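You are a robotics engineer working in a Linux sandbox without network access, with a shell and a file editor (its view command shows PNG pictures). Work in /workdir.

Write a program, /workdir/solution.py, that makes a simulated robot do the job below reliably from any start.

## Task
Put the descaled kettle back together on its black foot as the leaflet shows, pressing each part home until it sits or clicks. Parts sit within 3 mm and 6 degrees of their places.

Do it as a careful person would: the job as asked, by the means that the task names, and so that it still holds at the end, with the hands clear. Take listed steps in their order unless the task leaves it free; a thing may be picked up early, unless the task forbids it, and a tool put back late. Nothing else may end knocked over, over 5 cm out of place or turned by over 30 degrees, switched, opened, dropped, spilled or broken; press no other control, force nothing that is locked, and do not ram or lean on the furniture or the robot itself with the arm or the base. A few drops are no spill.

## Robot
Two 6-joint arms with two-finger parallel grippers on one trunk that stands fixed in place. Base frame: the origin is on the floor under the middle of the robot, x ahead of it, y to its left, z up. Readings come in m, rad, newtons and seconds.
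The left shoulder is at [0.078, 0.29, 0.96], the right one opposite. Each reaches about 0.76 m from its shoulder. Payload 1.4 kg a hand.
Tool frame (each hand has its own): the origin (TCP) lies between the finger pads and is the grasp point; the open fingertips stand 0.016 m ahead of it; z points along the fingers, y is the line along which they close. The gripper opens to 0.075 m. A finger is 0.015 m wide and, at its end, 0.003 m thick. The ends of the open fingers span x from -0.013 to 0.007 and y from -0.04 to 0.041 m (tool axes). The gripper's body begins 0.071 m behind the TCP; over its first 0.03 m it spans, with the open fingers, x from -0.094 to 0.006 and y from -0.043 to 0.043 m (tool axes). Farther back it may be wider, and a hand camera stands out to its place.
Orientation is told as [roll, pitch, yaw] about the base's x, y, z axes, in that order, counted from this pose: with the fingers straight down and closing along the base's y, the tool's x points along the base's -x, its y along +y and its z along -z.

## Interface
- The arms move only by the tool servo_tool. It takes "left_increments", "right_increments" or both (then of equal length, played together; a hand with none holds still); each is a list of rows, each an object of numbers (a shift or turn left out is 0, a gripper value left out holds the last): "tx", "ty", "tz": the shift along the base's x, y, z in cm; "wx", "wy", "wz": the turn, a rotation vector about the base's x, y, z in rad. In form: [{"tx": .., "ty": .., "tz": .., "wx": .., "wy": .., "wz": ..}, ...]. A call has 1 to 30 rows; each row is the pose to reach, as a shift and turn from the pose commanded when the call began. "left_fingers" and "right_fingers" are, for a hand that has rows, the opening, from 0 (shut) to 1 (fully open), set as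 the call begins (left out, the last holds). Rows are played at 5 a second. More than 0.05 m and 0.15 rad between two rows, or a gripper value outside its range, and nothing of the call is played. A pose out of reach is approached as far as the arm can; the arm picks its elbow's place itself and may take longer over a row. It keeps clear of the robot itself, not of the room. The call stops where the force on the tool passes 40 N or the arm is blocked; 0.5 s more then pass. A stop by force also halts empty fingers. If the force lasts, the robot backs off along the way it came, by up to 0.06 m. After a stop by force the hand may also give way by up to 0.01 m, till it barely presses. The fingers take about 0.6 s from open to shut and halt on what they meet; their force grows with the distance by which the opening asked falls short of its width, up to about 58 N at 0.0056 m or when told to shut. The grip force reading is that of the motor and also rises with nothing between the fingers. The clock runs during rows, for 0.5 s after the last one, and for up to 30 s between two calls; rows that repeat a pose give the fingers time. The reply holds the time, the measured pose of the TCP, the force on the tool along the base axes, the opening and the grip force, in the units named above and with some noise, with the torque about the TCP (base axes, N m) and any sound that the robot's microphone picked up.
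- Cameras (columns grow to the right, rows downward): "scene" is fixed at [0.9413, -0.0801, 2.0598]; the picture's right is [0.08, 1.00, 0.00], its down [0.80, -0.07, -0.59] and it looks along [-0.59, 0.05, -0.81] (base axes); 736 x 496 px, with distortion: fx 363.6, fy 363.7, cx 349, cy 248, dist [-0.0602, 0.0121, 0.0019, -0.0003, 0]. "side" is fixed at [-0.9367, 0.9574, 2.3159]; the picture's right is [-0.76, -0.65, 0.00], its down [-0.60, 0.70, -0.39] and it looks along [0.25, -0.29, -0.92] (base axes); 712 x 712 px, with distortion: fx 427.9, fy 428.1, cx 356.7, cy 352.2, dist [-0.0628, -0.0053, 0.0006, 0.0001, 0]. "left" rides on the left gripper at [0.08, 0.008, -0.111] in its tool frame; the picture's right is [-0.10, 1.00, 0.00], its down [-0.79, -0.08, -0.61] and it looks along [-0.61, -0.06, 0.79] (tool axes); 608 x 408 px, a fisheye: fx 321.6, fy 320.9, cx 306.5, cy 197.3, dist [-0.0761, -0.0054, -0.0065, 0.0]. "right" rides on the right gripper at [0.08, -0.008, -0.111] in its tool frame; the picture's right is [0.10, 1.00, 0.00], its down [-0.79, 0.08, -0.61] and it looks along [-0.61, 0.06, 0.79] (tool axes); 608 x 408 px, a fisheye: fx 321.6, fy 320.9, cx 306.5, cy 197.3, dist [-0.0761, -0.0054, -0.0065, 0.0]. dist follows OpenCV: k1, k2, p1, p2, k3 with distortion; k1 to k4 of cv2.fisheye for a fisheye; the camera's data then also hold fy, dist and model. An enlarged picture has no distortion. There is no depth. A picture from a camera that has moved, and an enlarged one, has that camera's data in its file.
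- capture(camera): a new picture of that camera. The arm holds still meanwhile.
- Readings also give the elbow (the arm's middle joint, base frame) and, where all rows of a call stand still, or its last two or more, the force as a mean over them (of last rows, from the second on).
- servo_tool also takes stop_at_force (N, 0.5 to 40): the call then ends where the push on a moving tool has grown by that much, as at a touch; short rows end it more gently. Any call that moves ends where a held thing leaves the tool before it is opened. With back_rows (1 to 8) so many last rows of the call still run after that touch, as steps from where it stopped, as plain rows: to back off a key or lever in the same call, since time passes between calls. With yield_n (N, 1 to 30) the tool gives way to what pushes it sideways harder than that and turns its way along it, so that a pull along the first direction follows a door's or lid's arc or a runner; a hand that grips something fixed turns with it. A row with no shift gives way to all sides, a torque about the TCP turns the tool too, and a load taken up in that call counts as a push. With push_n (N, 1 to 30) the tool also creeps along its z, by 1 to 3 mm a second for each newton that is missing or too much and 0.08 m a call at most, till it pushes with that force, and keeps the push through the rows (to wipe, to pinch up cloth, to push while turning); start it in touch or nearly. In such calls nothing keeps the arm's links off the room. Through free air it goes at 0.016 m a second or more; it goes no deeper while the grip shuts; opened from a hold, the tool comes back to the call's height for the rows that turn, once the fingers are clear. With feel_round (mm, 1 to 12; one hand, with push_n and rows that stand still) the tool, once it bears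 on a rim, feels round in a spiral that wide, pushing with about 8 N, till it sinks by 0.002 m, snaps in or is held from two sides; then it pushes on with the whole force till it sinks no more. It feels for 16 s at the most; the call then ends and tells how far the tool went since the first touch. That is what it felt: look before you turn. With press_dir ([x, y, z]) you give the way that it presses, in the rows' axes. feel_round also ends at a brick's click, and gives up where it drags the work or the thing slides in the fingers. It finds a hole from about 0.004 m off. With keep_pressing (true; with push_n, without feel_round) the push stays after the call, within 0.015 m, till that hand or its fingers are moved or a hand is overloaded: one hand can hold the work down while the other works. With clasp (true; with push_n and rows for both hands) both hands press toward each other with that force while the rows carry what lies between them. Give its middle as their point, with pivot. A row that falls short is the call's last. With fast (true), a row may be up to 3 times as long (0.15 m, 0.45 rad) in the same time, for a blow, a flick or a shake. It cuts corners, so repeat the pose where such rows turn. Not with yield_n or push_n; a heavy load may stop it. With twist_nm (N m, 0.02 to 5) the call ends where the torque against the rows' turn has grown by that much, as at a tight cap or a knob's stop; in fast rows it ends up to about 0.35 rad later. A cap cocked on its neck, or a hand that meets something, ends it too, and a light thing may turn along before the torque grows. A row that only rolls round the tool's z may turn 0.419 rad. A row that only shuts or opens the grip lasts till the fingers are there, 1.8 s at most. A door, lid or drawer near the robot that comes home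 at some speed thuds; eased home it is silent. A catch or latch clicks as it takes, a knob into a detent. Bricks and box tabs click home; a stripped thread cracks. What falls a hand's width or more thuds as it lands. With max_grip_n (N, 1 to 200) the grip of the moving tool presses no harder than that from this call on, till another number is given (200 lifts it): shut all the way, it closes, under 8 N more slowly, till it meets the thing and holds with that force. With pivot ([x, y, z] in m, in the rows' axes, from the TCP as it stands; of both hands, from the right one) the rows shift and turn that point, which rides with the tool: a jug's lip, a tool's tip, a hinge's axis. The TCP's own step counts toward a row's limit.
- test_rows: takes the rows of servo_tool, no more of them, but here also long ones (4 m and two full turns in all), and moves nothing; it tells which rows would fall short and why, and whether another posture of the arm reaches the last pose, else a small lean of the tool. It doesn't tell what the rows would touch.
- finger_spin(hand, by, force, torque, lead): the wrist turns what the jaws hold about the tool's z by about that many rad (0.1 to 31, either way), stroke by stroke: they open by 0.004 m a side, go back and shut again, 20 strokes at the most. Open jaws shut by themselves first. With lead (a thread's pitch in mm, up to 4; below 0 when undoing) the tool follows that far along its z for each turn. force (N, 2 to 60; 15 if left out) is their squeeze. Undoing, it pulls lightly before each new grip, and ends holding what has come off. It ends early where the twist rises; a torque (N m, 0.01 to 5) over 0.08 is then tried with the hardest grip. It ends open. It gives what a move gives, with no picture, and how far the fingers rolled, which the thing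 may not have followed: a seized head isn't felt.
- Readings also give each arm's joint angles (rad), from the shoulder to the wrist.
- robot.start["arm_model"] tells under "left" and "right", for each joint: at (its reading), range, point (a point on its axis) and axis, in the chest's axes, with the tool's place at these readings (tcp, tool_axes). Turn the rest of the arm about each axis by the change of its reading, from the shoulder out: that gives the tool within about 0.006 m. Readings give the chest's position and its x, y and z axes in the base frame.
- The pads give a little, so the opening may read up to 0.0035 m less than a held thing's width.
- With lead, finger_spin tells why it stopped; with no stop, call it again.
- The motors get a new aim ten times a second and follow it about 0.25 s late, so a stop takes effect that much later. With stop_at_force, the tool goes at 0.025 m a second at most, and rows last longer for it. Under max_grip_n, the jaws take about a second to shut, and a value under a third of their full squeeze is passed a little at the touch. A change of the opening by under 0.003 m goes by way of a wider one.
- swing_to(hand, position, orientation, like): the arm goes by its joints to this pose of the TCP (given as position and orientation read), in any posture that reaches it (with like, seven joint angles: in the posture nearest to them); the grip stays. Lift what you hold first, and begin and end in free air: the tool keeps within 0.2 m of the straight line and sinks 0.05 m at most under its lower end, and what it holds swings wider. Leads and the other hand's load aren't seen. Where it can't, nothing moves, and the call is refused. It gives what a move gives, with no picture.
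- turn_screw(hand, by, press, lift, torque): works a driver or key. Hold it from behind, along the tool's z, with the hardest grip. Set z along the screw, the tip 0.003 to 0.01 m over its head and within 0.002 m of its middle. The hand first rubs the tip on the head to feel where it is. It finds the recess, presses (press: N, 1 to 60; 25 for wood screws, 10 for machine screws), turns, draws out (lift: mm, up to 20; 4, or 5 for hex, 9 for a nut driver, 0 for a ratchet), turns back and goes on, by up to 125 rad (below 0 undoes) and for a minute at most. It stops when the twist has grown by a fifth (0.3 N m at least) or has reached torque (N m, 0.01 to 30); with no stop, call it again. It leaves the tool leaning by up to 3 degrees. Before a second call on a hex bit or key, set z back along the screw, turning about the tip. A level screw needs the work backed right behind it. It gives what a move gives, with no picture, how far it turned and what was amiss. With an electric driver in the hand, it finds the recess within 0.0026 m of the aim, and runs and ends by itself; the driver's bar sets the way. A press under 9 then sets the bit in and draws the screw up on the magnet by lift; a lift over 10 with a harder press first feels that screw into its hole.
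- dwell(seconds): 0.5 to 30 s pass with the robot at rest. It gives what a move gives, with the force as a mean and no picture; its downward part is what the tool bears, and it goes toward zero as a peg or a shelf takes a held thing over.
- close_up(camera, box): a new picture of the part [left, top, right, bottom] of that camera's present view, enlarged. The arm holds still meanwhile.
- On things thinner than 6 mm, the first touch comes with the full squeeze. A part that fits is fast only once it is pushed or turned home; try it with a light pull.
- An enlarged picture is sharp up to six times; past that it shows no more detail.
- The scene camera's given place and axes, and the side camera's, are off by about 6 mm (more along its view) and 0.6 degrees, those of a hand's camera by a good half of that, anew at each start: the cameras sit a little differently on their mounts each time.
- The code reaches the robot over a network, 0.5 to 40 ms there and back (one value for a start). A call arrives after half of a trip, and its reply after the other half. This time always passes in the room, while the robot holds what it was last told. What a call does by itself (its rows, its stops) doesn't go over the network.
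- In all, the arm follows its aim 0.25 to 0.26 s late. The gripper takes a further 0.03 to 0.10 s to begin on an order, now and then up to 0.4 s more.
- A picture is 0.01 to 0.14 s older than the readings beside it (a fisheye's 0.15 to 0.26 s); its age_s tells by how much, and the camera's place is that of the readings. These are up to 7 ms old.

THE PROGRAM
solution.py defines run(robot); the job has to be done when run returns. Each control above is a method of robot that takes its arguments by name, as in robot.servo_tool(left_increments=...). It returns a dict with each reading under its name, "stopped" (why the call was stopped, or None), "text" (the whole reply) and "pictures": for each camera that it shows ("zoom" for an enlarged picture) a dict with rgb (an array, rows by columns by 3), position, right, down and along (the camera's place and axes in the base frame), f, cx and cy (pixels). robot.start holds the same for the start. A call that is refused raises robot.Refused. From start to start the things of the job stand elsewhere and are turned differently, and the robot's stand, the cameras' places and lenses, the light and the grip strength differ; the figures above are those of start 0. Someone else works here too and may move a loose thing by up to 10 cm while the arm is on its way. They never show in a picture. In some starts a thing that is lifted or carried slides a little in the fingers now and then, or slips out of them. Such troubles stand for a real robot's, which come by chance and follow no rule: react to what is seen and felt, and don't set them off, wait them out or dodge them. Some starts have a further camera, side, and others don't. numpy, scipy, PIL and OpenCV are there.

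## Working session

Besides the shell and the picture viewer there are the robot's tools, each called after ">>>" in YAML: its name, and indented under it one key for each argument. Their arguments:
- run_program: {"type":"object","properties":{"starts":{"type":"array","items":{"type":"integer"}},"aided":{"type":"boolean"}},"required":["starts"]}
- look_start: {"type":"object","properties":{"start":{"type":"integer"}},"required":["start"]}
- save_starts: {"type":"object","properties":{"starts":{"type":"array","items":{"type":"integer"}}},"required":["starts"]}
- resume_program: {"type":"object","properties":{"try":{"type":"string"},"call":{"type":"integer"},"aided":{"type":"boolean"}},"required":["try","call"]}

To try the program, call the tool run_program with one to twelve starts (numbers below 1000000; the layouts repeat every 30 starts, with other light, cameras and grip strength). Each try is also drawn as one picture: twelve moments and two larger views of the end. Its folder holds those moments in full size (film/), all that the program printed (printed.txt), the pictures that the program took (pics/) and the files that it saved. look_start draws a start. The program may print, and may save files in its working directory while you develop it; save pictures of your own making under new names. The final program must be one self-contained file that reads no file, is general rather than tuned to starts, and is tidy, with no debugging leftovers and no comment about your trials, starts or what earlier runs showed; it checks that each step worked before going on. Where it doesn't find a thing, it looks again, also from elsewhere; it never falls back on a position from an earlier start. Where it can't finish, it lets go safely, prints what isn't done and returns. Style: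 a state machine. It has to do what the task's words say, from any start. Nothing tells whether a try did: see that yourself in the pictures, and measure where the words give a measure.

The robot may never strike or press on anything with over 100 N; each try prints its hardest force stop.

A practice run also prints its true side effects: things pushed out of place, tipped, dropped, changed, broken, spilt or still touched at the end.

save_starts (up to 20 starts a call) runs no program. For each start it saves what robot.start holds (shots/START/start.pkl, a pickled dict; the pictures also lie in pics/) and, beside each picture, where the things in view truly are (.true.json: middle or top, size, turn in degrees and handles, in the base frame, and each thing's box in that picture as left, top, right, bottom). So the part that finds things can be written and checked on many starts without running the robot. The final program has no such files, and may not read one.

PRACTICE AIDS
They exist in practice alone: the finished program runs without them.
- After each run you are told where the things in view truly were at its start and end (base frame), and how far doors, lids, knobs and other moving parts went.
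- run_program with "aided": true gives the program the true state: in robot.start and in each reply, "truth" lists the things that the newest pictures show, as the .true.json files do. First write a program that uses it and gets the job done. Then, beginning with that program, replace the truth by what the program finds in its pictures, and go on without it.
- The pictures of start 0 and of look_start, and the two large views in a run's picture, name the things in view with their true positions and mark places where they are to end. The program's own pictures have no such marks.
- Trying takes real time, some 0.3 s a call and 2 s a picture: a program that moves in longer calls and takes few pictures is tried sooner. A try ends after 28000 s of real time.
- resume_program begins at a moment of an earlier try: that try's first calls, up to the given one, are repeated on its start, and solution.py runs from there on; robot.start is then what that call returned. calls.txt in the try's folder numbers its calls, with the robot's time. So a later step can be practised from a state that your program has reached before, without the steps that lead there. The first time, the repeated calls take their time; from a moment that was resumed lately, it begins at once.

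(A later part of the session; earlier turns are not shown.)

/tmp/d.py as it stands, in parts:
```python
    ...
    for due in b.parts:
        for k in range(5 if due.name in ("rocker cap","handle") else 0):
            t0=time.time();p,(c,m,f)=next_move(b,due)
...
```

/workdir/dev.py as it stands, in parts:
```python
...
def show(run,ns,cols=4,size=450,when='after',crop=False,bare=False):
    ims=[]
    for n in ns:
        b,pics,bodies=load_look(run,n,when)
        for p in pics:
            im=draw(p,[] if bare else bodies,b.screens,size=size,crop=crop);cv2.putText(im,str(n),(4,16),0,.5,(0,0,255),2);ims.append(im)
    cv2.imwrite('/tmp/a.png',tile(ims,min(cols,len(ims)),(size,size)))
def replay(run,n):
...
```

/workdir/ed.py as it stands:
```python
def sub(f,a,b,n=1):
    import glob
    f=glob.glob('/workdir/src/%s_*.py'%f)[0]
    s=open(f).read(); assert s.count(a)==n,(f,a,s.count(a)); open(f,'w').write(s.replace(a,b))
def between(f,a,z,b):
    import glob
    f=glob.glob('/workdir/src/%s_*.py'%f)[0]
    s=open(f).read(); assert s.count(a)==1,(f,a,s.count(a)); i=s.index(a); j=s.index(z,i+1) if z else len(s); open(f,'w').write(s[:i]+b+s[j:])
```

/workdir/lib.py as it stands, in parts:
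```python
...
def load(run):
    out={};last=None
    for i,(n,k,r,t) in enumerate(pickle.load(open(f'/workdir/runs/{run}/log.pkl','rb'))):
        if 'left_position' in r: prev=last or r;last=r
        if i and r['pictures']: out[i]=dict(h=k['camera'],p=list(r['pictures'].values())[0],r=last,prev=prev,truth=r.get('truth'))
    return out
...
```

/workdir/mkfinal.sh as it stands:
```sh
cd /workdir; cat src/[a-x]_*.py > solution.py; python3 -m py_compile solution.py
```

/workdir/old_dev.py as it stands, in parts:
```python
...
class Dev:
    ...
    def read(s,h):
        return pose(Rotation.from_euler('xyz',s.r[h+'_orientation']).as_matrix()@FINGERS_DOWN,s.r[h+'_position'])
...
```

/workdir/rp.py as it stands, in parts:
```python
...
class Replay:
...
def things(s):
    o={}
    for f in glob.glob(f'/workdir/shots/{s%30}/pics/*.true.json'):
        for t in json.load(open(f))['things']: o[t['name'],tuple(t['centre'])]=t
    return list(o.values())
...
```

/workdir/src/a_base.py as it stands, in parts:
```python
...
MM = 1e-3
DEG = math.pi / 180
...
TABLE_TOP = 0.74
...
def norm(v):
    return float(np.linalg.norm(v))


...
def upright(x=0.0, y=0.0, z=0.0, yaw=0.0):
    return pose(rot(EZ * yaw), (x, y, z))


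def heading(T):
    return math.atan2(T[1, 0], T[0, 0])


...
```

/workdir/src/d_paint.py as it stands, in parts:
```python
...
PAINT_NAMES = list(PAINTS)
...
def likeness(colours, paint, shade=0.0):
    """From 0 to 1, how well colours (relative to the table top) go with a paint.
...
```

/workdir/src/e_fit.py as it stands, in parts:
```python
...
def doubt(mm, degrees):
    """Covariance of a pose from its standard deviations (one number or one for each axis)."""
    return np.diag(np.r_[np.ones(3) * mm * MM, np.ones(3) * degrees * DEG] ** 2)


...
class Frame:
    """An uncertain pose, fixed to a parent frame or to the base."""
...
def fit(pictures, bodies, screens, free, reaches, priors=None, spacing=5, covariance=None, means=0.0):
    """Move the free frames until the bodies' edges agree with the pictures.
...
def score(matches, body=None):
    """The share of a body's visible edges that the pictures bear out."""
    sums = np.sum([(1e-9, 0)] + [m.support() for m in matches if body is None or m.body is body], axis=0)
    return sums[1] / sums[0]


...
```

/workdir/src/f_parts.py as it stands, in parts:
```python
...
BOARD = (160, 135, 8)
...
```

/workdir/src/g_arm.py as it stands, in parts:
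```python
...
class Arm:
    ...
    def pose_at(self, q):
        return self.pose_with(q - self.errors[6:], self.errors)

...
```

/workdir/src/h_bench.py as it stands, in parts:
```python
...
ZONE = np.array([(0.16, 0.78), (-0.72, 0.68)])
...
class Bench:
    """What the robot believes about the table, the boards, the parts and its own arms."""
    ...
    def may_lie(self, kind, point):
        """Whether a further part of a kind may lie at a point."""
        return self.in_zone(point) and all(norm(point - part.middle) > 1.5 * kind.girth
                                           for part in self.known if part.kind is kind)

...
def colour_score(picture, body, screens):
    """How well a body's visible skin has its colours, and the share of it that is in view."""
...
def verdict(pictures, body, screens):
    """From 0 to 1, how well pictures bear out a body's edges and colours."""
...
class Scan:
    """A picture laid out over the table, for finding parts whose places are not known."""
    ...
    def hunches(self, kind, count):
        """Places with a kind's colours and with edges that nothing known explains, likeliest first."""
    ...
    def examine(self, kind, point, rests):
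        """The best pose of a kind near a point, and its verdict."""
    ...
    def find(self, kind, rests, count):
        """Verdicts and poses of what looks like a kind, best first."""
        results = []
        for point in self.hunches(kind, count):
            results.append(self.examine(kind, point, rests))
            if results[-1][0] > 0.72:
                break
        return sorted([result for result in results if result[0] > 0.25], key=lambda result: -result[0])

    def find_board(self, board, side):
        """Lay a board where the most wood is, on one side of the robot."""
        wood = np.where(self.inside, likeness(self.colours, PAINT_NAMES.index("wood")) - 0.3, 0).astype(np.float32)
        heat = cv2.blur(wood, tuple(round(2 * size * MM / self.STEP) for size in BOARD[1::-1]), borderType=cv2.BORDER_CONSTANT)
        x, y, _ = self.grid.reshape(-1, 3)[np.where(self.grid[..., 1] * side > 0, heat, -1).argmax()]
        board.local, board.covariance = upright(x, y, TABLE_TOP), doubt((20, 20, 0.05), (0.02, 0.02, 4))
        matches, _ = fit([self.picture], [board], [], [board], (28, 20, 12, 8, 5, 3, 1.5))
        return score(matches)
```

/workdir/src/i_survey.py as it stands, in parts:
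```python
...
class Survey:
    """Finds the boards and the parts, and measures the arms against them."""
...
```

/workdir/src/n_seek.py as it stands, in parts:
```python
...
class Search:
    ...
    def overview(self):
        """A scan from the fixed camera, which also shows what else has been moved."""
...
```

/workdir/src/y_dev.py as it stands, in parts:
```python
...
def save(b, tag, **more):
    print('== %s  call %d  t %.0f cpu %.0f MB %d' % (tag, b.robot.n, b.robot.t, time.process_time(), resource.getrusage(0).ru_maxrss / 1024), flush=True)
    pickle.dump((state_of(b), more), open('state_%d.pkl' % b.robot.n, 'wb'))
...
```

```bash
cd /workdir && cat > /tmp/h2.py <<'E'
exec(open('/workdir/rp.py').read())
DBG=0
sc,scene=pickle.load(open('/tmp/sc55.pkl','rb'));b=sc[0].bench;h=[p for p in b.parts if p.name=='handle'][0];P=[s.picture for s in sc]
def tot(T,n=1):
    body=Frame(T,None,doubt(3,4),h.shape);o=[]
    for _ in range(n):
        fit(P,[body],b.fixtures,[body],(4,2.5,1.5,1),spacing=3);o.append(round(verdict(P,body,b.fixtures),2))
    return o,body.middle/MM,body.T[2,:3],b.may_lie(h.kind,body.middle)
for i in (0,9,10,11,12):
    s=sc[i];x=min(s.hunches(h.kind,4),key=lambda x:norm(x[:2]-(.566,-.189)));w,T=s.examine(h.kind,x,h.kind.usual_rests)
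    if T is None: print(i,x,None);continue
    print(i,x,round(w,2),*tot(T,3),flush=True)
w,T=sc[10].examine(h.kind,np.array([.566,-.189,.759]),h.kind.usual_rests);print(w,*tot(T,3))
E
timeout 60 python3 /tmp/h2.py 2>&1 | tail | sed 's/np.float64//g' | cut -c1-200
```

```text
0 [ 0.52 -0.18  0.76] 0.43 [0.47, 0.48, 0.48] [ 563.02 -196.62  752.89] [0.09 0.99 0.11] False
9 [ 0.53 -0.18  0.76] 0.7 [0.32, 0.35, 0.48] [ 565.27 -193.29  754.07] [0.14 0.99 0.09] False
10 [ 0.53 -0.18  0.76] 0.85 [0.54, 0.75, 0.75] [ 563.5  -196.68  759.65] [ 0.18  0.98 -0.  ] False
11 [ 0.52 -0.18  0.76] 0.73 [0.45, 0.48, 0.48] [ 563.05 -196.69  754.37] [0.13 0.99 0.09] False
12 [ 0.52 -0.17  0.76] 0.67 [0.37, 0.4, 0.45] [ 564.72 -197.41  753.52] [0.05 1.   0.03] False
0.8466696378518603 [0.54, 0.75, 0.75] [ 563.49 -196.7   759.65] [ 0.19  0.98 -0.  ] False
```

```bash
cd /workdir && cat > /tmp/h3.py <<'E'
exec(open('/workdir/rp.py').read())
DBG=0
sc,scene=pickle.load(open('/tmp/sc55.pkl','rb'));b=sc[0].bench;P=[s.picture for s in sc];print(BOARD,ZONE)
for B in b.boards: print(B.T[:3,3],heading(B.T)/DEG,verdict(P,B,b.fixtures),verdict(P[:1],B,b.fixtures))
s=sc[0];B=b.rack;print(s.find_board(B,-1),B.T[:3,3])
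for x in np.arange(.33,.46,.03):
    B.local=upright(x,-.315,.74);m,_=fit([s.picture],[B],[],[B],(28,20,12,8,5,3,1.5));print(x,score(m),B.T[:3,3]/MM,heading(B.T)/DEG,colour_score(s.picture,B,[]))
w=likeness(s.colours,PAINT_NAMES.index('wood'));c=np.clip(s.colours*150,0,255)
print(np.median(s.colours[(abs(s.grid[...,0]-.48)<.05)&(abs(s.grid[...,1]+.27)<.04)],axis=0),np.median(s.colours[(abs(s.grid[...,0]-.32)<.03)&(abs(s.grid[...,1]+.3)<.08)],axis=0))
Image.fromarray(np.vstack([c,np.repeat(w[...,None]*255,3,2)]).astype('uint8')).save('/tmp/a.png')
E
timeout 60 python3 /tmp/h3.py 2>&1 | tail -14 | sed 's/np.float64//g' | cut -c1-200; grep -n '"wood"' src/d_paint.py
```

```text
(160, 135, 8) [[ 0.16  0.78]
 [-0.72  0.68]]
[ 0.32 -0.32  0.74] 0.0727296516257047 0.2955806887052787 0.30724452812820763
[0.41 0.28 0.74] -0.10510969604421866 0.9123620069490128 0.7963193718028485
0.2794075286047152 [ 0.32 -0.32  0.74]
0.33 0.27344899179491383 [ 328.49 -323.43  740.  ] -0.056037960074232965 (0.7613798379898071, 1.0)
0.36 0.2906041216021626 [ 351.54 -323.39  740.  ] 0.04241409477707093 (0.7233635187149048, 1.0)
0.38999999999999996 0.5840790024208616 [ 409.41 -323.58  740.01] -0.032971951389430876 (0.7891165018081665, 1.0)
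0.41999999999999993 0.5841120110812966 [ 409.41 -323.59  740.01] -0.03709605292599369 (0.7901334762573242, 1.0)
0.4499999999999999 0.2717806656001487 [ 448.71 -323.79  740.  ] -0.4049596155607109 (0.7719790935516357, 1.0)
[0.93 0.68 0.47] [0.83 0.6  0.4 ]
14:    "wood": ((-1.5, 0.2), (0.24, 0.42), (0.26, 0.65)),
```

View /tmp/a.png

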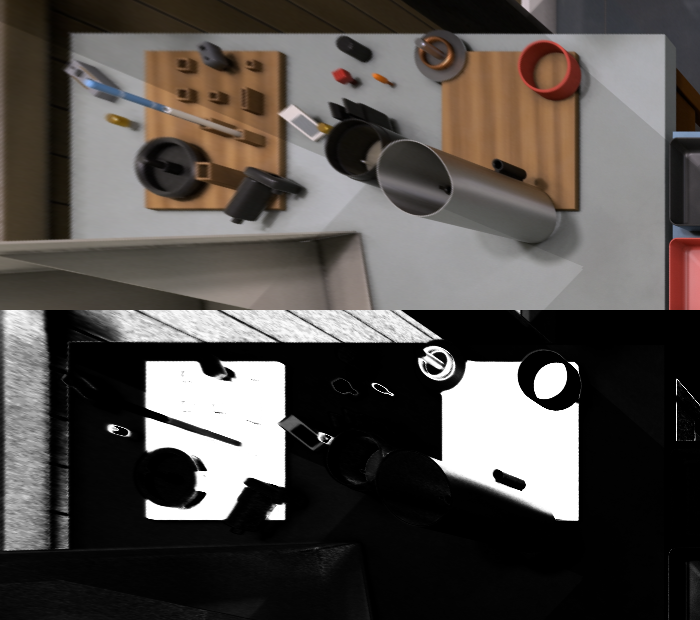

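```bash
cd /workdir && grep -n "find_board" src/*.py | cut -c1-100; grep -n "^def norm" -A3 src/a_base.py; grep -n "^norm" src/a_base.py; PYTHONPATH=. python3 - <<'E'
from ed import *
sub('h','"""Lay a board where the most wood is, on one side of the robot."""','"""Lay a board where the most wood is, on one side of the robot, or near there if its edges are not borne out."""')
sub('h','''        board.local, board.covariance = upright(x, y, TABLE_TOP), doubt((20, 20, 0.05), (0.02, 0.02, 4))
        matches, _ = fit([self.picture], [board], [], [board], (28, 20, 12, 8, 5, 3, 1.5))
        return score(matches)
''','''        results = []
        for dx, dy in sorted(itertools.product(np.arange(-3, 4) * 0.04, repeat=2), key=np.linalg.norm):
            board.local, board.covariance = upright(x + dx, y + dy, TABLE_TOP), doubt((20, 20, 0.05), (0.02, 0.02, 4))
            matches, _ = fit([self.picture], [board], [], [board], (28, 20, 12, 8, 5, 3, 1.5))
            results.append((score(matches) - 0.05 * bool(dx or dy), board.local))
            if results[-1][0] > 0.45:
                break
        board.local = max(results, key=lambda result: result[0])[1]
''')
E
cat > /tmp/b.py <<'E'
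exec(open('/workdir/rp.py').read())
DBG=0
sc_=score;log=[]
def score(*a):
    log.append(sc_(*a));return log[-1]
for r in sys.argv[1:]:
    run=r.replace(':','_start');b=Bench(Replay(run));S=Survey(b);t=time.time()
    for a in b.arms: a.q=a.parked;a.flange.local=a.pose_at(a.q)
    s=Scan(b,S.overview());o=[]
    tr=sorted([x['centre'][:2] for x in things(int(r[4:])) if 'board' in x['name']],key=lambda c:c[1])
    for B,side in zip(b.boards,(-1,1)):
        log.clear();s.find_board(B,side);o.append('%s n%d first %.2f best %.2f'%((B.T[:2,3]/MM).round(),len(log),log[0],max(log)))
    print(r,*o,'true',tr,'%.0fs'%(time.time()-t),flush=True)
E
timeout 100 python3 /tmp/b.py 040:55 037:20 037:21 037:22 037:23 037:24 > /tmp/b1.txt 2>&1 &
timeout 100 python3 /tmp/b.py 040:52 037:25 037:26 037:27 037:28 037:29 > /tmp/b2.txt 2>&1; wait; cat /tmp/b1.txt /tmp/b2.txt | cut -c1-200
```

```text
src/h_bench.py:316:    def find_board(self, board, side):
src/i_survey.py:227:            scan.find_board(board, side)
64:def norm(v):
65-    return float(np.linalg.norm(v))
66-
67-
040:55 [ 405. -342.] n49 first 0.22 best 0.42 [414. 275.] n49 first 0.35 best 0.35 true [] 5s
037:20 [ 429. -331.] n1 first 0.69 best 0.69 [456. 320.] n1 first 0.74 best 0.74 true [] 0s
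037:21 [ 463. -212.] n1 first 0.71 best 0.71 [476. 390.] n1 first 0.83 best 0.83 true [] 0s
037:22 [ 442. -247.] n1 first 0.50 best 0.50 [495. 387.] n1 first 0.57 best 0.57 true [] 0s
037:23 [ 522. -319.] n1 first 0.66 best 0.66 [541. 316.] n1 first 0.56 best 0.56 true [] 0s
037:24 [ 501. -283.] n1 first 0.63 best 0.63 [494. 366.] n1 first 0.80 best 0.80 true [] 0s
040:52 [ 452. -237.] n1 first 0.57 best 0.57 [503. 388.] n1 first 0.70 best 0.70 true [] 0s
037:25 [ 410. -315.] n1 first 0.63 best 0.63 [411. 290.] n1 first 0.74 best 0.74 true [] 1s
037:26 [ 417. -324.] n1 first 0.66 best 0.66 [420. 296.] n1 first 0.71 best 0.71 true [] 0s
037:27 [ 419. -264.] n1 first 0.66 best 0.66 [466. 328.] n1 first 0.83 best 0.83 true [] 0s
037:28 [ 422. -329.] n1 first 0.70 best 0.70 [416. 272.] n1 first 0.70 best 0.70 true [] 1s
037:29 [ 411. -312.] n1 first 0.70 best 0.70 [419. 304.] n1 first 0.67 best 0.67 true [] 1s
```

```bash
cd /workdir && sh mkfinal.sh && python3 -c "import solution; print('imports', callable(solution.run))"
sed -e 's/("rocker cap","handle")/("handle",)/' /tmp/d.py > /tmp/d3.py
(timeout 150 python3 rp.py 040:55 && timeout 60 python3 /tmp/d3.py 040:55) > /tmp/r55.txt 2>&1 &
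timeout 170 python3 rp.py 040:52 037:28 > /tmp/r52.txt 2>&1; wait; cat /tmp/r55.txt /tmp/r52.txt | cut -c1-200
diff bak/solution_040.py solution.py; awk 'length>131' solution.py | wc -l; grep -nE "DBG|pickle|open\(|truth|/tmp|/workdir" solution.py; grep -n "print(" solution.py; head -30 solution.py
```

```text
imports True
040_start55 40s ['control block off 7 tilt 180/0']
040:55 site [ 0.4  -0.02] 68 ; 3s
040_start52 44s []
037_start28 28s []
947a948,951
> # The cap turned over, with its head in the same place.
> CAP_OVER = turned(np.eye(4), EX * math.pi, EZ * 12.5 * MM)
> 
> 
1680c1684
< def settle_twins(pictures, part, screens):
---
> def settle_twins(pictures, part, screens, twins=None):
1698c1702
<         poses = [part.T] + sorted(part.T @ part.kind.twins, key=promise)[-3:]
---
>         poses = [part.T] + sorted(part.T @ (twins or part.kind.twins), key=promise)[-3:]
1813c1817
<         """Lay a board where the most wood is, on one side of the robot."""
---
>         """Lay a board where the most wood is, on one side of the robot, or near there if its edges are not borne out."""
1817,1819c1821,1828
<         board.local, board.covariance = upright(x, y, TABLE_TOP), doubt((20, 20, 0.05), (0.02, 0.02, 4))
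<         matches, _ = fit([self.picture], [board], [], [board], (28, 20, 12, 8, 5, 3, 1.5))
<         return score(matches)
---
>         results = []
>         for dx, dy in sorted(itertools.product(np.arange(-3, 4) * 0.04, repeat=2), key=np.linalg.norm):
>             board.local, board.covariance = upright(x + dx, y + dy, TABLE_TOP), doubt((20, 20, 0.05), (0.02, 0.02, 4))
>             matches, _ = fit([self.picture], [board], [], [board], (28, 20, 12, 8, 5, 3, 1.5))
>             results.append((score(matches) - 0.05 * bool(dx or dy), board.local))
>             if results[-1][0] > 0.45:
>                 break
>         board.local = max(results, key=lambda result: result[0])[1]
2831a2841,2850
>     def _check_side(self, picture):
>         """Tell by its details which way the part faces; a cap that has given trouble may only seem to stand."""
>         bench, part = self.bench, self.part
>         settle_twins([picture], part, bench.screens)
>         if part.kind.name == "cap" and part.T[2, 2] > 0.9 and (part.spurned or part.brought):
>             settle_twins([picture], part, bench.screens, [CAP_OVER])
>             lift, sight = bench.lift_of(part.shape, part.T), part.middle - picture.eye
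>             if part.T[2, 2] < 0 and lift < 0.012:
>                 part.hang(None, shifted(part.T, -sight * lift / sight[2]))
> 
2846c2865
<             settle_twins(self._see_lying().pictures, part, self.bench.screens)
---
>             self._check_side(self._see_lying().pictures[0])
0
3476:                print(f"Setback: {trouble}.")
3615:                print(f"Setback: {trouble}.")
3618:        print(f"Not done: {', '.join(left)}." if left else "The kettle is together.")
"""Puts the descaled kettle back together on its foot, in the leaflet's order.

Every part has a small geometric model whose edges are fitted to the cameras' pictures. A first survey finds the
parts and measures the arms against them. Then a state machine (Job, at the end) takes part after part, sets it
down for a better grasp where need be, lines it up over its seat while both hands watch, and presses it home.
A step counts as done only once it is seen to sit or heard to click; else the job looks again and plans anew.
"""

import copy
import functools
import itertools
import math
import re
from collections import Counter, namedtuple
from contextlib import contextmanager
from enum import Enum, auto

import cv2
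import numpy as np
from numpy.linalg import inv
from scipy import linalg, ndimage
from scipy.spatial import ConvexHull, cKDTree
from scipy.spatial.transform import Rotation

MM = 1e-3
DEG = math.pi / 180
EX, EY, EZ = np.eye(3)
FINGERS_DOWN = np.diag([-1.0, 1.0, -1.0])
TABLE_TOP = 0.74
WIDEST, EMPTY = 0.075, 0.0015
```

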